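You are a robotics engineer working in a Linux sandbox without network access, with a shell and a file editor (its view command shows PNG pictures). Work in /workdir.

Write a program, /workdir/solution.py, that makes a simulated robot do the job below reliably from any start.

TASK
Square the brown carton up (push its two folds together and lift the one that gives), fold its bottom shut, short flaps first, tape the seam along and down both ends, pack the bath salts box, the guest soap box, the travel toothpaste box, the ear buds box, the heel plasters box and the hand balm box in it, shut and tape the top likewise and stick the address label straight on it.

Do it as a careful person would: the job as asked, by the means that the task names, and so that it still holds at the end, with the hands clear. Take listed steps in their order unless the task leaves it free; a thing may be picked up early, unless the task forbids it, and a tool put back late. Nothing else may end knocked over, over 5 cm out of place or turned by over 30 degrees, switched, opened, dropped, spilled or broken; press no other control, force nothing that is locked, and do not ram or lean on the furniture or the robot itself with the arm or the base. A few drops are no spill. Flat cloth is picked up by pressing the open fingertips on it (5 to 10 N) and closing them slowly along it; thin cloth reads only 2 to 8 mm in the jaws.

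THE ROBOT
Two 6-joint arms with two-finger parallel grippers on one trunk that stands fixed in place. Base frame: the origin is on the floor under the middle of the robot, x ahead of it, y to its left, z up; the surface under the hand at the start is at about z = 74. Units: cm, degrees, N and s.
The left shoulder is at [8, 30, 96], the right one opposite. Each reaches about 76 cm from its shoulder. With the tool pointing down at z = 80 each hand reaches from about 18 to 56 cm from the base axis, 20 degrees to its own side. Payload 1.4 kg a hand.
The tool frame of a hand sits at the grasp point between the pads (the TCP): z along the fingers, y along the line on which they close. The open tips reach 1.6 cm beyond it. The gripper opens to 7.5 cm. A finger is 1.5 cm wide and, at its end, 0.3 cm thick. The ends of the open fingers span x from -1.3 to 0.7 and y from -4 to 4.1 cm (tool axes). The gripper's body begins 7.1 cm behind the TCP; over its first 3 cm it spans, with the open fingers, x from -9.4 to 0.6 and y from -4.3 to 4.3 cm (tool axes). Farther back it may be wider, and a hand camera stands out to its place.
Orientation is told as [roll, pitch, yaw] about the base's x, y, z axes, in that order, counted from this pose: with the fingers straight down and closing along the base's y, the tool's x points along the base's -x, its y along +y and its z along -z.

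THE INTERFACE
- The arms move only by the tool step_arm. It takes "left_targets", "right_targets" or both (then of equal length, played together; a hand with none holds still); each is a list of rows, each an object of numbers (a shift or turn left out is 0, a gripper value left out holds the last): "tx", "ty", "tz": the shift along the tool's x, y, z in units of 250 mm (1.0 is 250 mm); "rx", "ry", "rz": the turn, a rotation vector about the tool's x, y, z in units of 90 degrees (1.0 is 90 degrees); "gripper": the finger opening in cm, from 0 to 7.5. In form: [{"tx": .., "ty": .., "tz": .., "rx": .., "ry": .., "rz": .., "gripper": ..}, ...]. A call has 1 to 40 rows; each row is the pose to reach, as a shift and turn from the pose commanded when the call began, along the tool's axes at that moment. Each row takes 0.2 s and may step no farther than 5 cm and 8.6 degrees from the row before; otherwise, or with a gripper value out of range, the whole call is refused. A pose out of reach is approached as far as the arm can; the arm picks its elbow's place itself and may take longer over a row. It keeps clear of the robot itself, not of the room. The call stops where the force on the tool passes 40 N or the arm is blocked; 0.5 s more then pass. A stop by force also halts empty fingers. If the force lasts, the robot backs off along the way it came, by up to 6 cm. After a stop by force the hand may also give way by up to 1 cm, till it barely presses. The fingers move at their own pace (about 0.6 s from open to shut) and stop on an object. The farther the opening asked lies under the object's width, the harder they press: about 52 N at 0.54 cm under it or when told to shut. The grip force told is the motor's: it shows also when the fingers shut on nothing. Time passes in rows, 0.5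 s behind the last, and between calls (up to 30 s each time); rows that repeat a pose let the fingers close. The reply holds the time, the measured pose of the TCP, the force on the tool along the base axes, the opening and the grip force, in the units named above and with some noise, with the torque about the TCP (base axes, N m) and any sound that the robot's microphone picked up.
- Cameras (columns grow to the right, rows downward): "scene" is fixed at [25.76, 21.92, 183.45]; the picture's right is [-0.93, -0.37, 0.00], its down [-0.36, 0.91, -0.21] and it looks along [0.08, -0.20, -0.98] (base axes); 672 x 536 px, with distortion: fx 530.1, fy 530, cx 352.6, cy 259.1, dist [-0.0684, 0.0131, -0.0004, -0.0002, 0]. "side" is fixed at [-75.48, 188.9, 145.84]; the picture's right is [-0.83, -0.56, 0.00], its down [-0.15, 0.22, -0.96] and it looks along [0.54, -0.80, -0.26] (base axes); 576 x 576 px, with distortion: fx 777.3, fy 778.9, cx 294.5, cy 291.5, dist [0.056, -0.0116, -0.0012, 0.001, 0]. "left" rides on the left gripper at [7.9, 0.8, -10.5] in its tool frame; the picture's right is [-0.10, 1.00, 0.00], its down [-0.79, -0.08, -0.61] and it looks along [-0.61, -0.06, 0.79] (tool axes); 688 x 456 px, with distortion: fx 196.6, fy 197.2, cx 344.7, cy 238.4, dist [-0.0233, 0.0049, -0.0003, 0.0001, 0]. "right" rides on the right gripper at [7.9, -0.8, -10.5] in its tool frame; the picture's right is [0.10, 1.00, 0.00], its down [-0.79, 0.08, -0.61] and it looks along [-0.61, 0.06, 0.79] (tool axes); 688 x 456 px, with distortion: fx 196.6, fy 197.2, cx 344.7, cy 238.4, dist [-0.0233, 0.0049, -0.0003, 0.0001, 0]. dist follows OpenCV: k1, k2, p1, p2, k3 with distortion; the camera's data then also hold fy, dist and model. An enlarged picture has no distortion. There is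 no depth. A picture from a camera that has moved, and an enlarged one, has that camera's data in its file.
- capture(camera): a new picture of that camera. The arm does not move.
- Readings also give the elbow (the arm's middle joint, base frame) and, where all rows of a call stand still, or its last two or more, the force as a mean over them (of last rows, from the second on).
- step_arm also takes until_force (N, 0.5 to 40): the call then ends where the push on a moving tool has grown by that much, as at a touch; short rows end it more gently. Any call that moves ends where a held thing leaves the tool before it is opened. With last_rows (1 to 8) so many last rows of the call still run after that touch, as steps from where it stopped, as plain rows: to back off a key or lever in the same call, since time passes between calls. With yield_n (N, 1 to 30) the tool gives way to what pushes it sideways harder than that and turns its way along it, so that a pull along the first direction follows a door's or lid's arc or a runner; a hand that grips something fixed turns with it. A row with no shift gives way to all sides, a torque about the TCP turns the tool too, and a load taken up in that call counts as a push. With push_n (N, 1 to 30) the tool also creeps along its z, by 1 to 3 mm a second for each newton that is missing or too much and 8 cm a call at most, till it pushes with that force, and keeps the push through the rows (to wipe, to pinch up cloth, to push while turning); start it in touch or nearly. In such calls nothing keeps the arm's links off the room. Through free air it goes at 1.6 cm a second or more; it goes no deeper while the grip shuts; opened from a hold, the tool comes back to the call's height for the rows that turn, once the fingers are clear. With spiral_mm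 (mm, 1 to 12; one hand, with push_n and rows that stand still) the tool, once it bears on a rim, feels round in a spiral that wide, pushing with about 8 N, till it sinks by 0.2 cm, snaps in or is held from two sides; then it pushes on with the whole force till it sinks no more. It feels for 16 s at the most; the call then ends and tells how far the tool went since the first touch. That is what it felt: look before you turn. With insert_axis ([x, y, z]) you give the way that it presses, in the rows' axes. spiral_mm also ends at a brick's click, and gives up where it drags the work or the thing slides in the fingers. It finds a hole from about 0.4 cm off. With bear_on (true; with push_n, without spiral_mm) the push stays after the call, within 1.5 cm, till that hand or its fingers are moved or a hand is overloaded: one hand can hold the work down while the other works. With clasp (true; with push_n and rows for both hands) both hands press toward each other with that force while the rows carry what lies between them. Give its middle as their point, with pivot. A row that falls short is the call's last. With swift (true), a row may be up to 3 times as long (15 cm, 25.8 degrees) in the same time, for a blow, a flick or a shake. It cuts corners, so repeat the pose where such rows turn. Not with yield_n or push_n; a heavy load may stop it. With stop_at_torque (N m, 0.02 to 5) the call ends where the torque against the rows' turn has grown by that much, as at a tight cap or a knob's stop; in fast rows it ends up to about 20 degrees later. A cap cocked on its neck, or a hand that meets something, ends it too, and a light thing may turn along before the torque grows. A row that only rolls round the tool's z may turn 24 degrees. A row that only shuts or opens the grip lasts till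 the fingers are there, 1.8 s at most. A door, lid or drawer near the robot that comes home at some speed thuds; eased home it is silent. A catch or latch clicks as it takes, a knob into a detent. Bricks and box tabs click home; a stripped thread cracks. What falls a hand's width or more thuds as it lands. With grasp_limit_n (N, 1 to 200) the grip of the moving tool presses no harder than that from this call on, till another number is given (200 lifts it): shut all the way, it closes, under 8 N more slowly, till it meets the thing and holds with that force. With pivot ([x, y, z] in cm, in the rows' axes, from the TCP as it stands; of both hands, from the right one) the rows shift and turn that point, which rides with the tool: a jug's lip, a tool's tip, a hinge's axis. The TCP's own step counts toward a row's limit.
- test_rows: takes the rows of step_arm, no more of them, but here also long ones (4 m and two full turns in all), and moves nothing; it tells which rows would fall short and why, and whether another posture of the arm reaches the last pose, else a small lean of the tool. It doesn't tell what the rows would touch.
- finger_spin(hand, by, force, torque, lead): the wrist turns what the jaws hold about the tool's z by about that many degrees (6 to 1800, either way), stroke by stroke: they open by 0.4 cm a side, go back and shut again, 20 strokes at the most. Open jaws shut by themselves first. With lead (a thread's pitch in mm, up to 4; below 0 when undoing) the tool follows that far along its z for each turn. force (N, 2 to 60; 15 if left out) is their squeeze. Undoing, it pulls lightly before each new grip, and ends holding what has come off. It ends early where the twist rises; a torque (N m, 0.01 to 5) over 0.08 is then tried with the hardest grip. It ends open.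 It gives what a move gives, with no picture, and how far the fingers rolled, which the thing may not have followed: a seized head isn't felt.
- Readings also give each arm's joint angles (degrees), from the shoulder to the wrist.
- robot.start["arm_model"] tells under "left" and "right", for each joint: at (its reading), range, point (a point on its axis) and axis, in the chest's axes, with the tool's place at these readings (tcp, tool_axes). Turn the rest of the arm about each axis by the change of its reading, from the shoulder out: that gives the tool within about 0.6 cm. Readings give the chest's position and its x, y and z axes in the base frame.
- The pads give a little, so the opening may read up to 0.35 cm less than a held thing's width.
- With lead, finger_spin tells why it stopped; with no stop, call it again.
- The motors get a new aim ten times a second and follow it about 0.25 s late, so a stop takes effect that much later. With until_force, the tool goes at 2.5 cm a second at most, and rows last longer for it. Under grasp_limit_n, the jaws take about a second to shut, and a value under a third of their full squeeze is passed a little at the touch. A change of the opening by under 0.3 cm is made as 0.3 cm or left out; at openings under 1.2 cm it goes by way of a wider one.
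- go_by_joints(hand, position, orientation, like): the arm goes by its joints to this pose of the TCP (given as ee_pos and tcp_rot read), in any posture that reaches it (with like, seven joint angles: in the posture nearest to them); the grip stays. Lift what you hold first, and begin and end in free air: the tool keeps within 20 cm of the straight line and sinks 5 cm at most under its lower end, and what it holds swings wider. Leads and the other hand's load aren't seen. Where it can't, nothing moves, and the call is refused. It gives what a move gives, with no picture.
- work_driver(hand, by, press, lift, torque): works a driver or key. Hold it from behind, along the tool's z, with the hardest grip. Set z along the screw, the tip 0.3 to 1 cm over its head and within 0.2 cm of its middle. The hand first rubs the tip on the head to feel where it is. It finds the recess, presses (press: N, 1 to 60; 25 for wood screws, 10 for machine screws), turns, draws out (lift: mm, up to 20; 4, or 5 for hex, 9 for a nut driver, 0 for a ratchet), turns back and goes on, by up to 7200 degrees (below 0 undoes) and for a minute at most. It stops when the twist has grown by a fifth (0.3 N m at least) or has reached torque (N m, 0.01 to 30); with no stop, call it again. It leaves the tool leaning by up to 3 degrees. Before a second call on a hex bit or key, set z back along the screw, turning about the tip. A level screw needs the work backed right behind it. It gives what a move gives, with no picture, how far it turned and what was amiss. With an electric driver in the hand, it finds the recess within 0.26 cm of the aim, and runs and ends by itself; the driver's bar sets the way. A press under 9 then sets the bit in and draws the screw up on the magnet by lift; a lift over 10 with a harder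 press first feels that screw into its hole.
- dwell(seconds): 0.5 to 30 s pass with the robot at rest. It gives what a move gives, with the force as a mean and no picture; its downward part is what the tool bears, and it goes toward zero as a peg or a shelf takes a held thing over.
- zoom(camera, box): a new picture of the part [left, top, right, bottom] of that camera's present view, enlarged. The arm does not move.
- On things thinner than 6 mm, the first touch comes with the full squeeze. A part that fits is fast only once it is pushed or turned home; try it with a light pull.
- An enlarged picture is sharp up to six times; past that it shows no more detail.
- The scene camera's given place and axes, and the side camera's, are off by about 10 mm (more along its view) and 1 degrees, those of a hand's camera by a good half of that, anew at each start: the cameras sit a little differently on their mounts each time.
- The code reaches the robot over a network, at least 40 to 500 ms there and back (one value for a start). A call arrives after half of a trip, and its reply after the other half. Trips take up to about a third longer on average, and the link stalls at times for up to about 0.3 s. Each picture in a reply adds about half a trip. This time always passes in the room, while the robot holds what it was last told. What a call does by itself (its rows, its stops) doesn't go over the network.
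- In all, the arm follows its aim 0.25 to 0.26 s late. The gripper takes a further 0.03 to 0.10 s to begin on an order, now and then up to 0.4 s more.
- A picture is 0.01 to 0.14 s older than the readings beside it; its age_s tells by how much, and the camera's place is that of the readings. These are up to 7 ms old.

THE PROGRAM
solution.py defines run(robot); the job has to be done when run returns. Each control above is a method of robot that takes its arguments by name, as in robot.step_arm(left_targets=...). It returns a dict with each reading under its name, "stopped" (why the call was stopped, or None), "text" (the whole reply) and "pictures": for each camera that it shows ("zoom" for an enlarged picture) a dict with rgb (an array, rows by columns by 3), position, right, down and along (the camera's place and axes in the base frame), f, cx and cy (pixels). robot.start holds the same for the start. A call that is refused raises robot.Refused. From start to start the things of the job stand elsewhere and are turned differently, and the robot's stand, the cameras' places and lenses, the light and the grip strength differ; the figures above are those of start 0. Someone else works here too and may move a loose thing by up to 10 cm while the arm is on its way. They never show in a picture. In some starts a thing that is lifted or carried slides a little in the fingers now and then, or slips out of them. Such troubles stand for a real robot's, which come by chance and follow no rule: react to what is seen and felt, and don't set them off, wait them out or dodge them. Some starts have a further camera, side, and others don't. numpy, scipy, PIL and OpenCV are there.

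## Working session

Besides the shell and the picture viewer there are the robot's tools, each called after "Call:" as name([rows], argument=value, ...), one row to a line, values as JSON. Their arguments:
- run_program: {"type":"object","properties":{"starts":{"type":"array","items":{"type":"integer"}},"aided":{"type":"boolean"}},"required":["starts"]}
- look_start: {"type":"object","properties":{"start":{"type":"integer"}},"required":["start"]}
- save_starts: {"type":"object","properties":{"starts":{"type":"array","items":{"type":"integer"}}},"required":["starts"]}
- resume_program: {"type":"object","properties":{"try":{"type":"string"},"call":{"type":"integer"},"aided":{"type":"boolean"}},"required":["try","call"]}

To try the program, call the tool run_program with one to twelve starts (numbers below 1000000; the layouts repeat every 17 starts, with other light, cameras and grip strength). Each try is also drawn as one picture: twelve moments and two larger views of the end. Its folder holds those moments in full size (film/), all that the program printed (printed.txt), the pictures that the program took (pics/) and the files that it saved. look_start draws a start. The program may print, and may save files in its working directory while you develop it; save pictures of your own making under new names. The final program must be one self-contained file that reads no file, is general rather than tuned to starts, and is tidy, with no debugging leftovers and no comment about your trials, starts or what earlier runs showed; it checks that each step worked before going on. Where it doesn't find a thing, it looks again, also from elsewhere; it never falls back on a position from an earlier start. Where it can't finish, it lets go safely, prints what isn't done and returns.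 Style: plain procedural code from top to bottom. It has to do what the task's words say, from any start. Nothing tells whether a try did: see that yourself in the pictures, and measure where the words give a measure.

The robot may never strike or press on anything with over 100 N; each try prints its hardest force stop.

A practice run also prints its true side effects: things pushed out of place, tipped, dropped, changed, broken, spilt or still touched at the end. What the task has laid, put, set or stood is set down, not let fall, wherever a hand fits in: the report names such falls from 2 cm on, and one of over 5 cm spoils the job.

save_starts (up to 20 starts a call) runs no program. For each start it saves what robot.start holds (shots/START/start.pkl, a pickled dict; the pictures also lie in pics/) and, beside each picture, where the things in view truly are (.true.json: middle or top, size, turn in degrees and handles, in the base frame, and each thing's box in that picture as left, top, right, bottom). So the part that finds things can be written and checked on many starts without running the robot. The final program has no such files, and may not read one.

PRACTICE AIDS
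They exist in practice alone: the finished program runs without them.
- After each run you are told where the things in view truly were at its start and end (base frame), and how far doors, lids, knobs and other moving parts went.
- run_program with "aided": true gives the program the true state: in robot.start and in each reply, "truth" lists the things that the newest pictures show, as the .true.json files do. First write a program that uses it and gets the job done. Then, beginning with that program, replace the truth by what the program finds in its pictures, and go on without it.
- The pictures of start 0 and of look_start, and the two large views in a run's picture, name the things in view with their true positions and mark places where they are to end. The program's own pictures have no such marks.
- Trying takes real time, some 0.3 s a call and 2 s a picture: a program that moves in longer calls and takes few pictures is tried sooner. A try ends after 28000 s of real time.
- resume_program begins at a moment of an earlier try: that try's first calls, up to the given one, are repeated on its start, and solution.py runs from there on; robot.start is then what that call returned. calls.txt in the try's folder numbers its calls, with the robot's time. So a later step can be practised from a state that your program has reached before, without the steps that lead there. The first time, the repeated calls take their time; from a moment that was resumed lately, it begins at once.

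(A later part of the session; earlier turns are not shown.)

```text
Trouble: a move was stopped
Trouble: no hand reaches the travel toothpaste box
Trouble: no hand reaches the travel toothpaste box
Trouble: no hand reaches the travel toothpaste box
Trouble: no hand reaches the travel toothpaste box
Trouble: no hand reaches the travel toothpaste box
Not done: pack the travel toothpaste box; pack the guest soap box; pack the bath salts box; pack the hand balm box; pack the ear buds box; fold the short top flaps; fold the long top flaps; tape the top; stick the label on; put the tape gun back

start 244: the program ran to its end; ended at 2328 s after 991 calls; force stops 0; side effects: none; picture: runs/149_start244/film.png
truly, at the start (base frame, cm): brown carton middle [50.0, -4.4, 74.2], turned -92.0 degrees; bath salts box middle [39.8, 28.4, 76.0], turned 125.0 degrees; brown carton inside top [45.6, -4.2, 81.8], turned -92.0 degrees; guest soap box middle [41.3, 15.3, 75.5], turned 130.0 degrees; travel toothpaste box middle [68.9, 14.8, 75.4], turned 177.0 degrees; ear buds box middle [71.3, -19.7, 75.9], turned 28.0 degrees; heel plasters box middle [56.3, 19.3, 75.2], turned -32.0 degrees; hand balm box middle [47.2, -37.6, 76.0], turned 87.0 degrees; address label middle [67.0, 29.2, 81.5], turned -86.0 degrees; brown carton back bottom flap middle [40.6, -19.0, 75.1], turned to 0.0 degrees (shut 90.0, open 0.0); brown carton front bottom flap middle [41.2, -4.1, 74.2], turned to 0.0 degrees (shut 90.0, open 0.0); brown carton left bottom flap middle [41.7, -0.6, 74.8], turned to 0.0 degrees (shut 90.0, open 0.0); brown carton back wall middle [49.5, -19.4, 75.1], turned to 178.0 degrees (shut 90.0, open 0.0); brown carton left wall middle [50.2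, -0.9, 74.8], turned to 2.0 degrees (shut 90.0, open 0.0); brown carton back top flap middle [58.4, -19.7, 75.1], turned to 0.0 degrees (shut 90.0, open 0.0); brown carton front top flap middle [58.9, -4.7, 74.2], turned to 0.0 degrees (shut 90.0, open 0.0)
truly, at the end (base frame, cm): brown carton middle [52.5, -1.2, 79.2], turned -28.0 degrees; bath salts box middle [49.1, -4.8, 76.6], turned -32.0 degrees; brown carton inside top [48.8, -8.0, 74.8], turned -28.0 degrees; guest soap box middle [53.9, -13.2, 76.2], turned 146.0 degrees; travel toothpaste box middle [43.3, -9.0, 76.1], turned -28.0 degrees; ear buds box middle [49.7, -6.1, 80.4], turned 57.0 degrees; heel plasters box middle [56.9, -8.0, 75.9], turned -29.0 degrees; hand balm box middle [46.4, -11.9, 79.6], turned -27.0 degrees; address label middle [50.8, -4.8, 84.6], turned -118.0 degrees; brown carton back wall middle [45.6, -15.0, 79.2], turned to 91.8 degrees (shut 90.0, open 0.0); brown carton back top flap middle [47.4, -11.6, 84.3], turned to 90.2 degrees (shut 90.0, open 0.0); red tape gun middle [51.8, -49.9, 76.9], turned -4.0 degrees; brown carton right top flap middle [55.5, -11.7, 83.9], turned to 90.0 degrees (shut 90.0, open 0.0); brown carton left top flap middle [42.6, -4.5, 83.9], turned to 90.0 degrees (shut 90.0, open 0.0); brown carton back bottom flap middle [47.4, -11.6, 74.2], turned to 90.0 degrees (shut 90.0, open 0.0); brown carton front top flap middle [50.7, -4.6, 84.3], turned to 90.3 degrees (shut 90.0, open 0.0)
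truly, parts that move: brown carton back bottom flap turns from 90 (shut) to 0 (open) degrees: 0 at the start, -10.7 to 90.4 on the way, 90 at the end; brown carton front bottom flap turns from 90 (shut) to 0 (open) degrees: 0 at the start, -1.4 to 90.4 on the way, 90 at the end; brown carton left bottom flap turns from 90 (shut) to 0 (open) degrees: 0 at the start, 0 to 151.5 on the way, 89.7 at the end; brown carton back wall turns from 90 (shut) to 0 (open) degrees: 178 at the start, 46.4 to 178 on the way, 91.8 at the end; brown carton left wall turns from 90 (shut) to 0 (open) degrees: 2 at the start, 2 to 133.6 on the way, 88.2 at the end; brown carton back top flap turns from 90 (shut) to 0 (open) degrees: 0 at the start, -4.3 to 90.3 on the way, 90.2 at the end; brown carton front top flap turns from 90 (shut) to 0 (open) degrees: 0 at the start, -1.7 to 90.3 on the way, 90.3 at the end; brown carton left top flap turns from 90 (shut) to 0 (open) degrees: 0 at the start, 0 to 131.1 on the way, 90 at the end
The parcel is packed, taped and labelled.

start 245: the program ran to its end; ended at 2386 s after 1024 calls; force stops 0; side effects: none; picture: runs/149_start245/film.png
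truly, at the start (base frame, cm): brown carton middle [38.1, 9.2, 74.2], turned -78.0 degrees; bath salts box middle [40.6, 51.7, 76.0], turned -42.0 degrees; brown carton inside top [33.7, 8.3, 81.8], turned -78.0 degrees; guest soap box middle [27.6, 51.5, 75.5], turned -87.0 degrees; travel toothpaste box middle [55.1, 23.8, 75.4], turned -69.0 degrees; ear buds box middle [63.3, -14.5, 75.9], turned 100.0 degrees; heel plasters box middle [32.1, 32.9, 75.2], turned 76.0 degrees; hand balm box middle [45.9, -24.6, 76.0], turned 106.0 degrees; address label middle [55.3, 41.4, 81.5], turned -101.0 degrees; red tape gun middle [46.8, -38.3, 76.9], turned -5.0 degrees; brown carton left bottom flap middle [29.0, 10.9, 74.8], turned to 0.0 degrees (shut 90.0, open 0.0); brown carton left wall middle [37.4, 12.7, 74.8], turned to 2.0 degrees (shut 90.0, open 0.0); brown carton front bottom flap middle [29.4, 7.4, 74.2], turned to 0.0 degrees (shut 90.0, open 0.0); brown carton left top flap middle [45.7, 14.4, 74.8], turned to 0.0 degrees (shut 90.0, open 0.0); brown carton front top flap middle [46.8, 11.1, 74.2], turned to 0.0 degrees (shut 90.0, open 0.0); brown carton right bottom flap middle [33.6, -10.6, 74.4], turned to -0.0 degrees (shut 90.0, open 0.0)
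truly, at the end (base frame, cm): brown carton middle [52.5, -1.4, 79.2], turned -28.0 degrees; bath salts box middle [49.1, -5.1, 76.6], turned 148.0 degrees; brown carton inside top [48.9, -8.1, 74.8], turned -28.0 degrees; guest soap box middle [53.7, -13.5, 76.2], turned 143.0 degrees; travel toothpaste box middle [43.3, -9.1, 76.1], turned 153.0 degrees; ear buds box middle [49.6, -6.1, 80.4], turned 58.0 degrees; heel plasters box middle [57.1, -8.1, 75.9], turned -27.0 degrees; hand balm box middle [46.6, -12.0, 79.6], turned -26.0 degrees; address label middle [50.6, -4.8, 84.5], turned -118.0 degrees; red tape gun middle [47.0, -38.5, 76.9], turned -5.0 degrees; brown carton back wall middle [45.7, -15.2, 79.2], turned to 91.9 degrees (shut 90.0, open 0.0); brown carton back top flap middle [47.5, -11.8, 84.3], turned to 90.2 degrees (shut 90.0, open 0.0); label feeder middle [57.8, 40.9, 77.7], turned -101.0 degrees; brown carton right top flap middle [55.6, -11.8, 83.9], turned to 90.0 degrees (shut 90.0, open 0.0); brown carton left top flap middle [42.6, -4.7, 83.9], turned to 90.0 degrees (shut 90.0, open 0.0); brown carton back bottom flap middle [47.5, -11.8, 74.2], turned to 90.0 degrees (shut 90.0, open 0.0)
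truly, parts that move: brown carton left bottom flap turns from 90 (shut) to 0 (open) degrees: 0 at the start, -0.5 to 146.4 on the way, 89.7 at the end; brown carton left wall turns from 90 (shut) to 0 (open) degrees: 2 at the start, 2 to 133.4 on the way, 88.1 at the end; brown carton front bottom flap turns from 90 (shut) to 0 (open) degrees: 0 at the start, -0.8 to 90.3 on the way, 90 at the end; brown carton left top flap turns from 90 (shut) to 0 (open) degrees: 0 at the start, 0 to 131.1 on the way, 90 at the end; brown carton front top flap turns from 90 (shut) to 0 (open) degrees: 0 at the start, -1.1 to 90.3 on the way, 90.3 at the end; brown carton right bottom flap turns from 90 (shut) to 0 (open) degrees: -0 at the start, -0 to 148.2 on the way, 89.7 at the end; brown carton back bottom flap turns from 90 (shut) to 0 (open) degrees: 0 at the start, -11.4 to 90.3 on the way, 90 at the end; brown carton back wall turns from 90 (shut) to 0 (open) degrees: 178 at the start, 46.6 to 178 on the way, 91.9 at the end
Trouble: a place is out of reach
Trouble: a place is out of reach
Trouble: a move was stopped
The parcel is packed, taped and labelled.

start 246: the program ran to its end; ended at 2348 s after 1018 calls; force stops 0; side effects: none; picture: runs/149_start246/film.png
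truly, at the start (base frame, cm): brown carton middle [49.9, -10.3, 74.2], turned -87.0 degrees; bath salts box middle [37.7, 11.4, 76.0], turned 80.0 degrees; brown carton inside top [45.4, -10.5, 81.8], turned -87.0 degrees; guest soap box middle [50.4, 34.3, 75.5], turned -117.0 degrees; travel toothpaste box middle [64.3, 13.2, 75.4], turned 22.0 degrees; ear buds box middle [68.9, -38.0, 75.9], turned 48.0 degrees; heel plasters box middle [69.1, -12.6, 75.2], turned -173.0 degrees; hand balm box middle [50.2, -40.0, 76.0], turned 30.0 degrees; address label middle [62.8, 25.8, 81.5], turned -65.0 degrees; brown carton back bottom flap middle [41.8, -25.7, 75.1], turned to 0.0 degrees (shut 90.0, open 0.0); brown carton right bottom flap middle [42.4, -29.2, 74.4], turned to -0.0 degrees (shut 90.0, open 0.0); brown carton front bottom flap middle [41.0, -10.8, 74.2], turned to 0.0 degrees (shut 90.0, open 0.0); brown carton back wall middle [50.7, -25.3, 75.1], turned to 178.0 degrees (shut 90.0, open 0.0); brown carton left bottom flap middle [41.2, -7.2, 74.8], turned to 0.0 degrees (shut 90.0, open 0.0); brown carton left wall middle [49.7, -6.8, 74.8], turned to 2.0 degrees (shut 90.0, open 0.0); brown carton back top flap middle [59.6, -24.8, 75.1], turned to 0.0 degrees (shut 90.0, open 0.0)
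truly, at the end (base frame, cm): brown carton middle [52.5, -1.2, 79.2], turned -26.0 degrees; bath salts box middle [49.2, -4.6, 76.6], turned -26.0 degrees; brown carton inside top [49.1, -8.1, 74.8], turned -26.0 degrees; guest soap box middle [54.3, -13.3, 76.2], turned 149.0 degrees; travel toothpaste box middle [43.4, -9.0, 76.2], turned 157.0 degrees; ear buds box middle [50.1, -5.9, 80.4], turned 63.0 degrees; heel plasters box middle [57.4, -7.6, 75.9], turned 153.0 degrees; hand balm box middle [47.0, -12.2, 79.3], turned 155.0 degrees; address label middle [50.6, -4.7, 84.5], turned -116.0 degrees; brown carton back wall middle [46.1, -15.2, 79.2], turned to 91.8 degrees (shut 90.0, open 0.0); brown carton back top flap middle [47.8, -11.8, 84.3], turned to 90.1 degrees (shut 90.0, open 0.0); brown carton right top flap middle [55.9, -11.5, 83.9], turned to 90.0 degrees (shut 90.0, open 0.0); brown carton left top flap middle [42.8, -4.8, 83.9], turned to 90.0 degrees (shut 90.0, open 0.0); red tape gun middle [57.0, -53.5, 76.9], turned 8.0 degrees; brown carton back bottom flap middle [47.8, -11.8, 74.2], turned to 90.0 degrees (shut 90.0, open 0.0); label feeder middle [65.1, 26.9, 77.7], turned -65.0 degrees
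truly, parts that move: brown carton back bottom flap turns from 90 (shut) to 0 (open) degrees: 0 at the start, -11.9 to 90.4 on the way, 90 at the end; brown carton right bottom flap turns from 90 (shut) to 0 (open) degrees: -0 at the start, -0 to 147.7 on the way, 89.7 at the end; brown carton front bottom flap turns from 90 (shut) to 0 (open) degrees: 0 at the start, -0.8 to 90.3 on the way, 90 at the end; brown carton back wall turns from 90 (shut) to 0 (open) degrees: 178 at the start, 46.3 to 178 on the way, 91.8 at the end; brown carton left bottom flap turns from 90 (shut) to 0 (open) degrees: 0 at the start, -0.7 to 146.3 on the way, 89.7 at the end; brown carton left wall turns from 90 (shut) to 0 (open) degrees: 2 at the start, 2 to 133.7 on the way, 88.2 at the end; brown carton back top flap turns from 90 (shut) to 0 (open) degrees: 0 at the start, -5.5 to 90.3 on the way, 90.1 at the end; brown carton left top flap turns from 90 (shut) to 0 (open) degrees: 0 at the start, 0 to 131 on the way, 90 at the end
Trouble: the hand balm box has moved
The parcel is packed, taped and labelled.

start 247: the program ran to its end; ended at 3039 s after 1269 calls; force stops 0; side effects: none; picture: runs/149_start247/film.png
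truly, at the start (base frame, cm): brown carton middle [40.7, -9.2, 74.2], turned -97.0 degrees; bath salts box middle [35.6, 24.6, 76.0], turned 100.0 degrees; brown carton inside top [36.3, -8.6, 81.8], turned -97.0 degrees; guest soap box middle [64.8, 3.6, 75.5], turned -128.0 degrees; travel toothpaste box middle [42.5, 38.5, 75.4], turned 46.0 degrees; ear buds box middle [59.1, -33.4, 75.9], turned -145.0 degrees; heel plasters box middle [36.3, 8.7, 75.2], turned 22.0 degrees; hand balm box middle [32.0, -40.3, 76.0], turned -104.0 degrees; address label middle [58.5, 24.9, 81.5], turned -98.0 degrees; brown carton back wall middle [38.8, -24.1, 75.1], turned to 178.0 degrees (shut 90.0, open 0.0); brown carton back bottom flap middle [30.0, -22.9, 75.1], turned to 0.0 degrees (shut 90.0, open 0.0); brown carton front bottom flap middle [31.9, -8.0, 74.2], turned to 0.0 degrees (shut 90.0, open 0.0); brown carton right wall middle [38.3, -27.6, 74.4], turned to 2.0 degrees (shut 90.0, open 0.0); brown carton left wall middle [41.2, -5.7, 74.8], turned to 2.0 degrees (shut 90.0, open 0.0); brown carton left bottom flap middle [32.8, -4.6, 74.8], turned to 0.0 degrees (shut 90.0, open 0.0); brown carton back top flap middle [47.6, -25.2, 75.1], turned to 0.0 degrees (shut 90.0, open 0.0)
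truly, at the end (base frame, cm): brown carton middle [52.6, -1.1, 79.2], turned -28.0 degrees; bath salts box middle [49.7, -4.8, 76.6], turned -25.0 degrees; brown carton inside top [49.0, -7.9, 74.8], turned -28.0 degrees; guest soap box middle [53.4, -13.0, 76.2], turned 154.0 degrees; travel toothpaste box middle [43.5, -8.8, 76.1], turned 153.0 degrees; ear buds box middle [49.9, -6.2, 80.4], turned -121.0 degrees; heel plasters box middle [57.2, -8.2, 75.9], turned -26.0 degrees; hand balm box middle [46.6, -11.9, 79.6], turned -27.0 degrees; address label middle [50.5, -4.6, 84.5], turned -118.0 degrees; brown carton back wall middle [46.0, -15.0, 79.2], turned to 92.4 degrees (shut 90.0, open 0.0); brown carton back top flap middle [47.8, -11.6, 84.3], turned to 90.2 degrees (shut 90.0, open 0.0); brown carton right top flap middle [55.7, -11.6, 83.9], turned to 90.0 degrees (shut 90.0, open 0.0); label feeder middle [61.0, 24.7, 77.7], turned -99.0 degrees; brown carton left top flap middle [42.8, -4.5, 83.9], turned to 90.0 degrees (shut 90.0, open 0.0); brown carton back bottom flap middle [47.8, -11.6, 74.2], turned to 90.0 degrees (shut 90.0, open 0.0); brown carton front top flap middle [50.8, -4.5, 84.3], turned to 90.3 degrees (shut 90.0, open 0.0)
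truly, parts that move: brown carton back wall turns from 90 (shut) to 0 (open) degrees: 178 at the start, 45.4 to 178 on the way, 92.4 at the end; brown carton back bottom flap turns from 90 (shut) to 0 (open) degrees: 0 at the start, -11.3 to 90.4 on the way, 90 at the end; brown carton front bottom flap turns from 90 (shut) to 0 (open) degrees: 0 at the start, -0.9 to 90.3 on the way, 90 at the end; brown carton right wall turns from 90 (shut) to 0 (open) degrees: 2 at the start, 2 to 134.6 on the way, 87.6 at the end; brown carton left wall turns from 90 (shut) to 0 (open) degrees: 2 at the start, 2 to 134.6 on the way, 87.6 at the end; brown carton left bottom flap turns from 90 (shut) to 0 (open) degrees: 0 at the start, 0 to 147 on the way, 89.7 at the end; brown carton back top flap turns from 90 (shut) to 0 (open) degrees: 0 at the start, -3.6 to 90.3 on the way, 90.2 at the end; brown carton left top flap turns from 90 (shut) to 0 (open) degrees: 0 at the start, 0 to 144 on the way, 90 at the end
Trouble: a move was stopped
Trouble: a move was stopped
Trouble: the tape does not run down both ends
Trouble: a place is out of reach
Trouble: a place is out of reach
The parcel is packed, taped and labelled.

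start 252: the program ran to its end; ended at 2283 s after 1007 calls; force stops 0; side effects: none; picture: runs/149_start252/film.png
truly, at the start (base frame, cm): brown carton middle [47.3, 5.4, 74.2], turned -97.0 degrees; bath salts box middle [37.7, 39.7, 76.0], turned -99.0 degrees; brown carton inside top [42.8, 5.9, 81.8], turned -97.0 degrees; guest soap box middle [46.0, 24.3, 75.5], turned -84.0 degrees; travel toothpaste box middle [71.0, 6.9, 75.4], turned -80.0 degrees; ear buds box middle [68.3, -11.0, 75.9], turned -83.0 degrees; heel plasters box middle [52.8, 37.1, 75.2], turned -124.0 degrees; hand balm box middle [39.4, -26.5, 76.0], turned -43.0 degrees; address label middle [71.3, 28.5, 81.5], turned -103.0 degrees; brown carton back bottom flap middle [36.6, -8.4, 75.1], turned to 0.0 degrees (shut 90.0, open 0.0); brown carton right bottom flap middle [36.6, -11.9, 74.4], turned to -0.0 degrees (shut 90.0, open 0.0); brown carton front bottom flap middle [38.4, 6.5, 74.2], turned to 0.0 degrees (shut 90.0, open 0.0); brown carton back wall middle [45.5, -9.5, 75.1], turned to 178.0 degrees (shut 90.0, open 0.0); brown carton left bottom flap middle [39.3, 9.9, 74.8], turned to 0.0 degrees (shut 90.0, open 0.0); brown carton left wall middle [47.7, 8.9, 74.8], turned to 2.0 degrees (shut 90.0, open 0.0); brown carton back top flap middle [54.3, -10.5, 75.1], turned to 0.0 degrees (shut 90.0, open 0.0)
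truly, at the end (base frame, cm): brown carton middle [52.3, -1.1, 79.2], turned -28.0 degrees; bath salts box middle [49.0, -4.8, 76.6], turned -27.0 degrees; brown carton inside top [48.6, -7.9, 74.8], turned -28.0 degrees; guest soap box middle [53.1, -13.1, 76.2], turned -27.0 degrees; travel toothpaste box middle [43.2, -8.0, 76.1], turned 152.0 degrees; ear buds box middle [49.6, -5.9, 80.4], turned -120.0 degrees; heel plasters box middle [56.8, -7.9, 75.9], turned 150.0 degrees; hand balm box middle [45.9, -12.0, 79.6], turned 152.0 degrees; address label middle [50.4, -4.6, 84.5], turned -118.0 degrees; brown carton back wall middle [45.4, -14.9, 79.2], turned to 91.9 degrees (shut 90.0, open 0.0); brown carton back top flap middle [47.2, -11.5, 84.3], turned to 90.3 degrees (shut 90.0, open 0.0); red tape gun middle [51.5, -46.6, 76.9], turned -2.0 degrees; brown carton right top flap middle [55.3, -11.6, 83.9], turned to 90.0 degrees (shut 90.0, open 0.0); brown carton left top flap middle [42.4, -4.4, 83.9], turned to 90.0 degrees (shut 90.0, open 0.0); brown carton back bottom flap middle [47.2, -11.5, 74.2], turned to 90.0 degrees (shut 90.0, open 0.0); brown carton front top flap middle [50.5, -4.5, 84.3], turned to 90.3 degrees (shut 90.0, open 0.0)
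truly, parts that move: brown carton back bottom flap turns from 90 (shut) to 0 (open) degrees: 0 at the start, -11.3 to 90.4 on the way, 90 at the end; brown carton right bottom flap turns from 90 (shut) to 0 (open) degrees: -0 at the start, -0 to 149.2 on the way, 89.7 at the end; brown carton front bottom flap turns from 90 (shut) to 0 (open) degrees: 0 at the start, -0.9 to 90.4 on the way, 90 at the end; brown carton back wall turns from 90 (shut) to 0 (open) degrees: 178 at the start, 45 to 178 on the way, 91.9 at the end; brown carton left bottom flap turns from 90 (shut) to 0 (open) degrees: 0 at the start, 0 to 150.3 on the way, 89.7 at the end; brown carton left wall turns from 90 (shut) to 0 (open) degrees: 2 at the start, 2 to 135 on the way, 88.1 at the end; brown carton back top flap turns from 90 (shut) to 0 (open) degrees: 0 at the start, -4.1 to 90.3 on the way, 90.3 at the end; brown carton left top flap turns from 90 (shut) to 0 (open) degrees: 0 at the start, 0 to 131.2 on the way, 90 at the end
Trouble: the guest soap box has moved
The parcel is packed, taped and labelled.

start 253: the program ran to its end; ended at 2429 s after 927 calls; force stops 0; side effects: none; picture: runs/149_start253/film.png
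truly, at the start (base frame, cm): brown carton middle [43.4, 7.9, 74.2], turned -93.0 degrees; bath salts box middle [34.0, 47.4, 76.0], turned 15.0 degrees; brown carton inside top [38.9, 8.2, 81.8], turned -93.0 degrees; guest soap box middle [42.6, 27.7, 75.5], turned -23.0 degrees; travel toothpaste box middle [54.3, 49.5, 75.4], turned -22.0 degrees; ear buds box middle [67.0, -2.9, 75.9], turned -99.0 degrees; heel plasters box middle [42.6, 38.6, 75.2], turned 9.0 degrees; hand balm box middle [62.5, -12.2, 76.0], turned -179.0 degrees; address label middle [56.1, 34.1, 81.5], turned -115.0 degrees; brown carton back bottom flap middle [33.7, -6.6, 75.1], turned to 0.0 degrees (shut 90.0, open 0.0); brown carton right bottom flap middle [33.9, -10.1, 74.4], turned to -0.0 degrees (shut 90.0, open 0.0); brown carton front bottom flap middle [34.5, 8.4, 74.2], turned to 0.0 degrees (shut 90.0, open 0.0); brown carton left bottom flap middle [35.1, 11.9, 74.8], turned to 0.0 degrees (shut 90.0, open 0.0); brown carton back wall middle [42.6, -7.0, 75.1], turned to 178.0 degrees (shut 90.0, open 0.0); brown carton left wall middle [43.6, 11.4, 74.8], turned to 2.0 degrees (shut 90.0, open 0.0); brown carton back top flap middle [51.5, -7.5, 75.1], turned to 0.0 degrees (shut 90.0, open 0.0)
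truly, at the end (base frame, cm): brown carton middle [52.4, -1.0, 79.2], turned -27.0 degrees; bath salts box middle [49.7, -4.4, 76.6], turned -23.0 degrees; brown carton inside top [48.9, -7.9, 74.8], turned -27.0 degrees; guest soap box middle [53.1, -13.3, 76.2], turned -35.0 degrees; travel toothpaste box middle [43.0, -9.2, 76.1], turned 157.0 degrees; ear buds box middle [50.4, -5.3, 80.4], turned -118.0 degrees; heel plasters box middle [57.1, -7.9, 75.9], turned -25.0 degrees; hand balm box middle [46.7, -12.0, 79.6], turned 154.0 degrees; address label middle [50.6, -4.6, 84.5], turned -117.0 degrees; red tape gun middle [46.2, -42.4, 76.9], turned 0.0 degrees; brown carton back wall middle [46.0, -15.0, 79.2], turned to 92.4 degrees (shut 90.0, open 0.0); brown carton back top flap middle [47.7, -11.6, 84.3], turned to 90.2 degrees (shut 90.0, open 0.0); label feeder middle [58.5, 33.0, 77.7], turned -115.0 degrees; brown carton right top flap middle [55.7, -11.5, 83.9], turned to 90.0 degrees (shut 90.0, open 0.0); brown carton left top flap middle [42.7, -4.6, 83.9], turned to 90.0 degrees (shut 90.0, open 0.0); brown carton back bottom flap middle [47.7, -11.6, 74.2], turned to 90.0 degrees (shut 90.0, open 0.0)
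truly, parts that move: brown carton back bottom flap turns from 90 (shut) to 0 (open) degrees: 0 at the start, -11.2 to 90.3 on the way, 90 at the end; brown carton right bottom flap turns from 90 (shut) to 0 (open) degrees: -0 at the start, -0 to 150.1 on the way, 89.7 at the end; brown carton front bottom flap turns from 90 (shut) to 0 (open) degrees: 0 at the start, -0.5 to 90.3 on the way, 90 at the end; brown carton left bottom flap turns from 90 (shut) to 0 (open) degrees: 0 at the start, -0.3 to 146 on the way, 89.7 at the end; brown carton back wall turns from 90 (shut) to 0 (open) degrees: 178 at the start, 45 to 178 on the way, 92.4 at the end; brown carton left wall turns from 90 (shut) to 0 (open) degrees: 2 at the start, 2 to 135 on the way, 87.6 at the end; brown carton back top flap turns from 90 (shut) to 0 (open) degrees: 0 at the start, -3.6 to 90.3 on the way, 90.2 at the end; brown carton left top flap turns from 90 (shut) to 0 (open) degrees: 0 at the start, 0 to 146.2 on the way, 90 at the end
The parcel is packed, taped and labelled.
```

```bash
cd /workdir && ls runs | tail -15 && cat src/pack.py
```

```text
148_start179
148_start184
148_start185
149_start238
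149_start239
149_start240
149_start241
149_start242
149_start243
149_start244
149_start245
149_start246
149_start247
149_start252
149_start253


# ---------------------------------------------------------------- moving and packing the boxes

# Each box's slot, in the order of packing: x, y, the box that lies under it, its turn and the height of its release.
# Tall boxes stay near the middle, clear of the short flaps as these swing in.
SLOTS = {"heel plasters box": (7.0, 3.5, None, 0, 1.2), "travel toothpaste box": (-4.8, -3.1, None, 0, 0.6),
         "guest soap box": (6.5, -2.3, None, 0, 1.1), "bath salts box": (-1.1, 3.5, None, 0, 1.2),
         "hand balm box": (-0.2, -4.3, "travel toothpaste box", 0, 0.6), "ear buds box": (-0.5, 2.9, "bath salts box", 90, 1.2)}
FLOOR, BOX_SQUEEZE = -4.5, 18


def box_size(name):
    return np.array(BOX_SIZES[name])


def box_block(name, pose):
    return block(pose[0], box_size(name) / 2, pose[1])


def box_balls(name):
    """Balls along a box's edges, in its own frame."""
    half = box_size(name) / 2 - 0.3
    steps = vec(*grid(np.linspace(-1, 1, 7), (-1, 0, 1), (-1, 1)))
    return np.array([(*(step * half), 0.3) for step in steps if (abs(step) == 1).sum() > 1])


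def box_grips(name):
    """Ways to hold a box from above, in its own frame: anywhere along it, leaning, and across either side that fits."""
    length, width, height = box_size(name)
    place, lean, yaw = grid(np.linspace(-1, 1, 7), range(-72, 73, 6), range(0, 360, 180 if length > 6 else 90))
    R = aim(yaw, lean)
    tip = toward(yaw) * (place * (np.where(yaw % 180, width, length) / 2 - 1.5))[:, None] + (height / 2 - 1.4) * Z
    return tip - R @ TIP, R


def grip_width(name, grip):
    return abs(grip[1][..., 1]) @ box_size(name)


def swayed(pose, grips, yaws, tilts):
    """The box's poses when it is turned a little about the grip, as the jaws will set it straight, and what that costs."""
    yaw, tilt = grid(yaws, tilts)
    across = axes_of(np.cross(grips[1][:, :, 1], Z), grips[1][:, :, 1], Z)[:, None]
    R = across @ turn(Z, yaw) @ turn(X, tilt) @ transposed(across)
    pivot = point_of(grips, TIP)[:, None] * (1, 1, 0)
    return compose(pose, (pivot - apply(R, pivot), R)), abs(yaw) / 45 + abs(tilt) / 25


def best_of_each(poses, scores):
    chosen = np.arange(len(scores)), scores.argmax(1)
    return pick(poses, chosen), scores[chosen]


def away_from(hand, place):
    return unit((place - arm_base(hand)) * (1, 1, 0))


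def table_options(hand, name, pose, grips, yaws=(0,), tilts=(0,), without=()):
    """For each grip the hand's best pose at a box on the table, and its score."""
    boxes, cost = swayed(pose, grips, yaws, tilts)
    poses = compose(boxes, (grips[0][:, None], grips[1][:, None]))
    local = hand_balls(7.5)
    margins = np.minimum.reduce([margin(hand, poses, local, room(name, *without)[1:]), slack(hand, shifted(poses, 4 * Z)) / 6 + 0.5,
                                 slack(hand, shifted(poses, away_from(hand, pose[0]))) / 6 + 0.5])
    fine = margins > -1
    balls = moved(local, pick(poses, fine))
    margins[fine] = np.minimum.reduce([margins[fine], 0.8 + clearance(balls, [TABLE_TOP]),
                                       1.0 + 2 * clearance(balls, [box_block(name, pose)])])
    # Where the jaws meet the box askew, both have to land well short of its ends.
    seen = compose(invert(pose), poses)
    skew = np.minimum(abs(seen[1][..., :2, 1]).min(-1), 0.7)
    lengthwise = abs(np.cross(grips[1][:, :, 1], Z))
    to_end = (lengthwise * (box_size(name) / 2 - abs(point_of(grips, TIP)))).sum(-1)[:, None]
    short = 1.4 + grip_width(name, grips)[:, None] / 2 * skew / np.sqrt(1 - skew ** 2) - to_end
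    return best_of_each(poses, np.minimum(margins, 1.5) - cost - 4 * np.maximum(short, 0))


def deck():
    """The open carton's frame for packing: at its floor, x to the robot's right."""
    along = -seam_direction()
    return S.pose["carton"][0] + FLOOR * Z, axes_of(along, np.cross(Z, along), Z)


def slot_pose(name):
    x, y, under, yaw, _ = SLOTS[name]
    z = box_size(under)[2] if under else 0.0
    return compose(deck(), (vec(x, y, z + box_size(name)[2] / 2), turn(Z, yaw)))


def shaft(*without):
    """The room's blocks, with the open carton's walls made thick outward and as high as its flaps."""
    rim = HIGH + FLAP - FLOOR
    walls = [block(side * (inner + 1.2) + rim / 2 * Z, (LONG + WIDE - inner + 1) * (1 - abs(side) - Z) + 1.2 * abs(side) + rim / 2 * Z)
             for axis, inner in ((X, LONG - WALL), (Y, WIDE - WALL)) for side in (axis, -axis)]
    return room("walls", *without) + blocks_at(deck(), walls)


def slot_options(name, grips):
    """For each grip the right hand's best pose to let go of a box in its slot, and its score."""
    boxes, cost = swayed(shifted(slot_pose(name), SLOTS[name][-1] * Z), grips, (0,), range(-24, 25, 3))
    poses = compose(boxes, (grips[0][:, None], grips[1][:, None]))
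    margins = np.minimum(margin("right", poses, hand_balls(grip_width(name, grips).max() + 0.7), shaft(name)),
                         slack("right", shifted(poses, 5 * Z)) / 6 + 0.5)
    off_centre = norm(point_of(grips, TIP)[:, None, :2])
    return best_of_each(poses, np.minimum(margins, 1.5) - 0.2 * cost - 0.3 * np.maximum(off_centre - 1.6, 0) - 0.04 * off_centre)


def take_box(hand, name, pose, grip):
    fingers(**{hand: 7.5})
    go(hand, shifted(pose, 4 * Z))
    pose = compose(seen_from(hand, name), pose)
    S.awkward.add(name)
    move(**{hand: [shifted(pose, 3 * Z), pose]}, step=1.0, hold=1)
    dbg('at box', falls_short(hand), desc(hand, pose), slack(hand, pose), force(hand), errors(only=[name]))
    require(norm(falls_short(hand)) < 1.5, f"the hand does not get at the {name}")
    fingers(7, **{hand: 0}, grasp_limit_n=BOX_SQUEEZE)
    dbg('gap', gap(hand), grip_width(name, grip), falls_short(hand))
    require(-0.9 < gap(hand) - grip_width(name, grip) < 1.2, f"the fingers missed the {name}")
    S.awkward.discard(name)
    take_up(hand, name, grip, box_balls(name))
    S.taken_at = pose
    lift(4 * Z, hand, step=1.0)


def ease_of_taking(name, pose, *without):
    return max(table_options(hand, name, pose, box_grips(name), (0, -24, 24), (0, -12, 12), without)[1].max() for hand in HANDS)


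def plan_pulls(name):
    """Ways to swing a box round by hooking the fingers over a side near one end: their worth, the ease of taking it
    then, the hand, its poses and the box's last pose."""
    start, (length, width, height), plans = S.pose[name], box_size(name), []
    lever, obstacles = length / 2 - 1.7, room(name, *CARTON_PARTS * int(S.shear < 55))[1:]
    lean, skew, roll = grid(range(0, 61, 6), range(-30, 31, 15), range(0, 360, 30))
    for hand, end, side in itertools.product(HANDS, (1, -1), (1, -1)):
        R = aim(90 * side + skew, lean, roll)
        hooks = vec(end * lever, side * (width / 2 + 0.5), height / 2) - R[:, :, 2] / R[:, 2:, 2] - R @ TIP, R
        poses = compose(start, hooks)
        first = np.minimum.reduce([margin(hand, poses, hand_balls(0), room(name)),
                                   slack(hand, shifted(poses, away_from(hand, start[0]))) / 6 + 0.5,
                                   1 + 5 * clearance(moved(hand_balls(0, -2.0), poses), [box_block(name, start)])])
        for swing in (25, 40, 55) if first.max() > 0.2 else ():
            pivot, turns = -end * (length ** 2 + width ** 2) / 14 / lever * X, turn(Z, -end * side * np.linspace(0, swing, 4))
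            boxes = compose(start, (pivot - turns @ pivot, turns))
            target = pick(boxes, -1)
            margins = np.minimum(first, margin(hand, compose(target, hooks), hand_balls(0), room(name)))
            scores = 2 * np.minimum(margins, 1.2) - abs(skew) / 60 - lean / 100
            if margins.max() > 0.2 and clearance(moved(box_balls(name), target), obstacles) > 0.5:
                ease = ease_of_taking(name, target)
                plans.append((scores.max() + 2 * ease - swing / 150, ease, hand, compose(boxes, pick(hooks, scores.argmax())), target))
    return plans


def pull_round(name, hand, poses, target):
    dbg('pull', name, hand, desc(hand, pick(poses, 0)), desc(hand, pick(poses, -1)), target[0], heading_of(target[1][:, 0]))
    fingers(**{hand: 0})
    go(hand, shifted(pick(poses, 0), 4 * Z))
    path = list(zip(*compose(seen_from(hand, name), poses)))
    move(**{hand: [shifted(path[0], 3 * Z), *path, shifted(path[-1], 4 * Z)]}, step=0.7, swing=4.0)
    note(name, target)
    stand_by(hand)
    track()
    relocate(name)
    S.awkward.discard(name)


def make_takeable(name):
    relocate(name)
    for _ in range(3):
        ease = -9.0 if name in S.awkward else ease_of_taking(name, S.pose[name])
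        plans = [plan for plan in plan_pulls(name) if plan[1] > ease + 0.3] if ease < 0.6 else []
        if not plans:
            return
        pull_round(name, *max(plans, key=lambda plan: plan[0])[2:])


def plan_shifts(name, targets):
    """Ways to take a box to one of some places on the table: their worth and least score, the hand, grip, poses and target."""
    grips, plans = box_grips(name), []
    for hand in HANDS:
        takes, scores = table_options(hand, name, S.pose[name], grips, (0, -12, 12, -24, 24), (0, -12, 12, -24, 24))
        best = np.argsort(0.1 * norm(grips[0][:, :2]) - scores)[:100]
        taking = scores[best] + 2 * np.minimum(scores[best], 0) - 0.1 * norm(grips[0][best, :2])
        for (target, worth), half_turn in itertools.product(targets if scores.max() > -1.5 else (), (0, 180)):
            target = target[0], target[1] @ turn(Z, half_turn)
            sets, also = table_options(hand, name, target, pick(grips, best))
            total = taking + worth + 0.3 * also + 3 * np.minimum(also, 0.5)
            k = total.argmax()
            plans.append((total[k], min(scores[best[k]], also[k]), hand, pick(grips, best[k]), pick(takes, best[k]), pick(sets, k), target))
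    return plans


def set_box_down(hand, pose, target):
    go(hand, shifted(pose, 3 * Z))
    move(**{hand: [with_tip(pose, -1.5 * Z)]}, step=0.8, hold=1)
    let_go(hand, target, 7.5)
    lift(4 * Z, hand)
    stand_by(hand)


def shift_box(name, plans):
    hand, grip, taking, setting, target = max(plans, key=lambda plan: plan[0])[2:]
    dbg('shift', name, hand, np.array(max(plans, key=lambda plan: plan[0])[:2]), desc(hand, taking), desc(hand, setting), target[0])
    take_box(hand, name, taking, grip)
    set_box_down(hand, setting, target)
    relocate(name)


def lying(name, x, y, yaw):
    return vec(x, y, TABLE + box_size(name)[2] / 2), turn(Z, yaw)


def plan_packing(name, pose, grips, releases, scores):
    """The grip and the poses with which the right hand best takes a box from a pose to its slot, and what that loses."""
    plans = []
    for half_turn in (0, 180):
        takes, also = table_options("right", name, (pose[0], pose[1] @ turn(Z, half_turn)), grips)
        total = 3 * (scores - scores.max()) + np.minimum(also - 1.0, 0) + 1.0
        k = total.argmax()
        plans.append((total[k], pick(grips, k), pick(takes, k), pick(releases, k)))
    return max(plans, key=lambda plan: plan[0])


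def slot_choices(name):
    grips = box_grips(name)
    releases, scores = slot_options(name, grips)
    best = np.argsort(-scores)[:30]
    return pick(grips, best), pick(releases, best), scores[best]


def staging_places(name, choices):
    places = [lying(name, *place) for place in zip(*grid((40, 44, 48), (3, 7, 11), range(0, 180, 20)))]
    places = [place for place in places if clearance(moved(box_balls(name), place), room(name)[1:]) > 1.5]
    return [(place, plan_packing(name, place, *choices)[0]) for place in places]


def go_down(way):
    """Lower the right hand along a way; where it is caught on a rim, come down once more beside that line."""
    move(right=way, step=1.0, swing=4.0, hold=1)
    for nudge, back in ((-Y, 4), (X, 7), (-X, 7)):
        if max(-falls_short("right")[2], norm(falls_short("right")) - 0.3) > 1.4:
            dbg('caught', falls_short("right"))
            beside = [shifted(pose, deck()[1] @ nudge) for pose in way[-back:-1]]
            move(right=way[-back:][::-1] + beside + way[-1:], step=1.0, swing=4.0, hold=1)
    require(falls_short("right")[2] > -3.0, "the hand is caught on the carton's rim")


def put_in_slot(name, release):
    """Lower the box that the right hand holds into its slot, also if it has slid in the fingers."""
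    rim, planned = S.pose["carton"][0][2] + HIGH + FLAP, S.grip["right"]
    way_in = way_out("right", release, riding("right"), shaft(), Z, lambda pose: pose[0][2] > rim + 8)
    go("right", way_in[-1])
    look_in_hand("right")
    grip = S.grip["right"]
    slid = max(norm(grip[0] - planned[0]), angle_between(grip[1], planned[1]) / 10)
    if slid > 0.7:
        # Where the hand has no room to make up for all of that, the box may land a little beside its place.
        options = [between(grip, planned, min(excused / slid, 1))[:2] for excused in (0, 0.6, 1.3)]
        releases, scores = slot_options(name, [np.array(part) for part in zip(*options)])
        k = np.argmax(np.minimum(scores, -0.6) - (0, 0.05, 0.1))
        dbg('slid', grip[0] - planned[0], angle_between(grip[1], planned[1]), scores, k)
        require(scores[k] > -0.9, f"the {name} has slid in the fingers")
        release = pick(releases, k)
        way_in = way_out("right", release, riding("right"), shaft(), Z, lambda pose: pose[0][2] > rim + 8)
    go_down(way_in[::-1])
    dbg(contents(name), 'hand off', where('right')[0] - release[0])
    opening = gap("right") + 0.8
    let_go("right", slot_pose(name), opening)
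    S.packed.add(name)
    dbg(contents(name))
    move(right=way_out("right", release, hand_balls(opening), shaft(name), Z, lambda pose: pose[0][2] > rim + 3)[1:], step=1.5)


def seen_inside(name, pose, size, least):
    """Whether a box's colours cover a share of a block's top in the open carton, as far as the camera overhead can look in."""
    view = shoot("scene", surroundings("carton"))[0]
    top = point_of(pose, vec(*np.meshgrid(*2 * [np.linspace(-0.4, 0.4, 15)]), 0.5) * size)
    eye, rim = view_pose(view)[0], S.pose["carton"][0][2] + HIGH + FLAP
    at_rim = point_of(invert(S.pose["carton"]), top + (eye - top) * (rim - top[..., 2:]) / (eye[2] - top[..., 2:]))
    coloured, in_sight = colour_votes([view], top, THINGS[name].colours)[(abs(at_rim[..., :2]) < (LONG - 1, WIDE - 1)).all(-1)].sum(0)
    dbg('inside', name, 100 * coloured / (in_sight + 0.001), in_sight)
    return coloured >= least * in_sight


def in_carton(name):
    dbg('in carton?', point_of(invert(deck()), S.pose[name][0]))
    return (abs(point_of(invert(deck()), S.pose[name][0])[:2]) < (LONG + 1, WIDE + 1)).all()


def pack_box(name):
    lost = name == S.on_the_way and name not in S.pose and not S.held
    if lost and seen_inside(name, deck(), vec(2 * LONG, 2 * WIDE, 8), 0.04):
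        S.packed.add(name)
        print(f"The {name} has fallen into the carton.")
        return
    if name not in S.packed:
        make_takeable(name)
        choices = slot_choices(name)
        if plan_packing(name, S.pose[name], *choices)[0] < 0.5:
            plans = plan_shifts(name, staging_places(name, choices))
            require(plans, f"no hand reaches the {name}")
            shift_box(name, plans)
        score, grip, taking, release = plan_packing(name, S.pose[name], *choices)
        dbg('pack', name, score, choices[2][0], grip[0], desc('right', taking), desc('right', release))
        take_box("right", name, taking, grip)
        S.on_the_way = name
        put_in_slot(name, release)
    look_at_flaps(SHORT_FACES, "top")
    dbg(contents())
    if not seen_inside(name, slot_pose(name), box_size(name), 0.2):
        forget(name)
        if find(name, shoot("scene")) and not in_carton(name) and still_there(name):
            S.packed.discard(name)
            raise Trouble(f"the {name} lies outside the carton")
        note(name, slot_pose(name))


def work_area():
    """Blocks over the places that the carton, the gun and the hands will need."""
    area = [block((49, -8, TABLE), (17, 19, 6)), block((48, -9, TABLE), (26, 8, 6), turn(Z, -29)),
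            block(PACKING_SPOT[0], (15, 12, 6), turn(Z, PACKING_SPOT[1])), block((44, 7, TABLE), (10, 10, 6))]
    for place, heading in way_to_squaring_place(3) if S.shear < 55 else ():
        area += [block(place + 7.5 * toward(heading), half, turn(Z, heading)) for half in ((19.5, 13.2, 6), (24.5, 8, 6))]
    return area


def stays_in_reach(name, pose):
    """Whether a hand can take a box from this pose once the carton stands open for packing."""
    carton, shut = standing(*PACKING_SPOT[0][:2], PACKING_SPOT[1], "top"), {(face, "bottom"): 90.0 for face in SHORT_FACES + LONG_FACES}
    return supposing(carton, lambda: ease_of_taking(name, pose), shut) > 0.45


def free_places(name):
    """Poses for a box beside the work, where the table is seen to be bare, and what each is worth."""
    view, found = shoot("scene")[0], []
    for x, y in zip(*grid(range(20, 70, 4), range(-60, 61, 4))):
        hand = "left" if y > 0 else "right"
        pose = lying(name, x, y, heading_of(vec(x, y, 0) - arm_base(hand)))
        balls = moved(box_balls(name), pose)
        bare = colour_votes([view], vec(*np.meshgrid(x + np.arange(-4, 5), y + np.arange(-4, 5)), TABLE), "table")[..., 0].mean()
        free = min(clearance(balls, room(name)[1:]) - 2, clearance(balls, work_area()))
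        if free > 0.5 and bare > 0.7 and x > S.near_edge + 2 and y <= S.left_edge - 4:
            found.append((pose, min(free, 3) / 3 - norm(pose[0] - S.pose[name][0]) / 50 - abs(norm(pose[0] - arm_base(hand)) - 48) / 30))
    return sorted(found, key=lambda one: -one[1])


def move_aside(name):
    make_takeable(name)
    places = free_places(name)
    sides = [[place for place in places if place[0][0][1] * side > 0][:6] for side in SIDE.values()]
    places = [place for place in sides[0] + sides[1] if stays_in_reach(name, place[0])]
    plans = [plan for plan in plan_shifts(name, places) if plan[1] > -0.5]
    dbg('aside', name, len(places), len(plans))
    if plans:
        shift_box(name, plans)


def in_the_way(name):
    """Whether a box lies in the way of the work, or would get out of reach behind it."""
    return clearance(moved(box_balls(name), S.pose[name]), work_area()) < 0 or not stays_in_reach(name, S.pose[name])
```

```bash
cd /workdir && for s in 240 243; do echo == $s; ls runs/149_start$s runs/149_start$s/film | head -30; ls runs/149_start$s/pics | wc -l; cat runs/149_start$s/printed.txt | head -40; done
```

```text
== 240
runs/149_start240:
calls.txt
film
film.png
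pics
printed.txt
solution.py

runs/149_start240/film:
00_0s.png
01_205s.png
02_556s.png
03_1074s.png
04_1573s.png
05_1701s.png
06_1770s.png
07_1904s.png
08_2114s.png
09_2133s.png
10_2347s.png
11_2445s.png
804
Trouble: a move was stopped
Trouble: the hand does not get at the travel toothpaste box
Trouble: the hand does not get at the travel toothpaste box
Trouble: the hand does not get at the travel toothpaste box
Trouble: the hand does not get at the travel toothpaste box
Trouble: the hand does not get at the travel toothpaste box
Not done: pack the travel toothpaste box; pack the guest soap box; pack the bath salts box; pack the hand balm box; pack the ear buds box; fold the short top flaps; fold the long top flaps; tape the top; stick the label on; put the tape gun back
Trouble: the gun is not back
Trouble: the gun is nowhere to be seen
Trouble: the gun is nowhere to be seen
Trouble: the gun is nowhere to be seen
Trouble: the gun is nowhere to be seen
Trouble: the gun is nowhere to be seen
Trouble: the gun is nowhere to be seen
Trouble: the gun is nowhere to be seen
== 243
runs/149_start243:
calls.txt
film
film.png
pics
printed.txt
solution.py

runs/149_start243/film:
00_0s.png
01_95s.png
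02_248s.png
03_371s.png
04_394s.png
05_490s.png
06_594s.png
07_905s.png
08_1064s.png
09_1246s.png
10_1323s.png
11_1367s.png
516
Trouble: a move was stopped
Trouble: the ear buds box has moved
Trouble: a move was stopped
Trouble: no hand reaches the travel toothpaste box
Trouble: no hand reaches the travel toothpaste box
Trouble: no hand reaches the travel toothpaste box
Trouble: no hand reaches the travel toothpaste box
Trouble: no hand reaches the travel toothpaste box
Not done: pack the travel toothpaste box; pack the guest soap box; pack the bath salts box; pack the hand balm box; pack the ear buds box; fold the short top flaps; fold the long top flaps; tape the top; stick the label on; put the tape gun back
```

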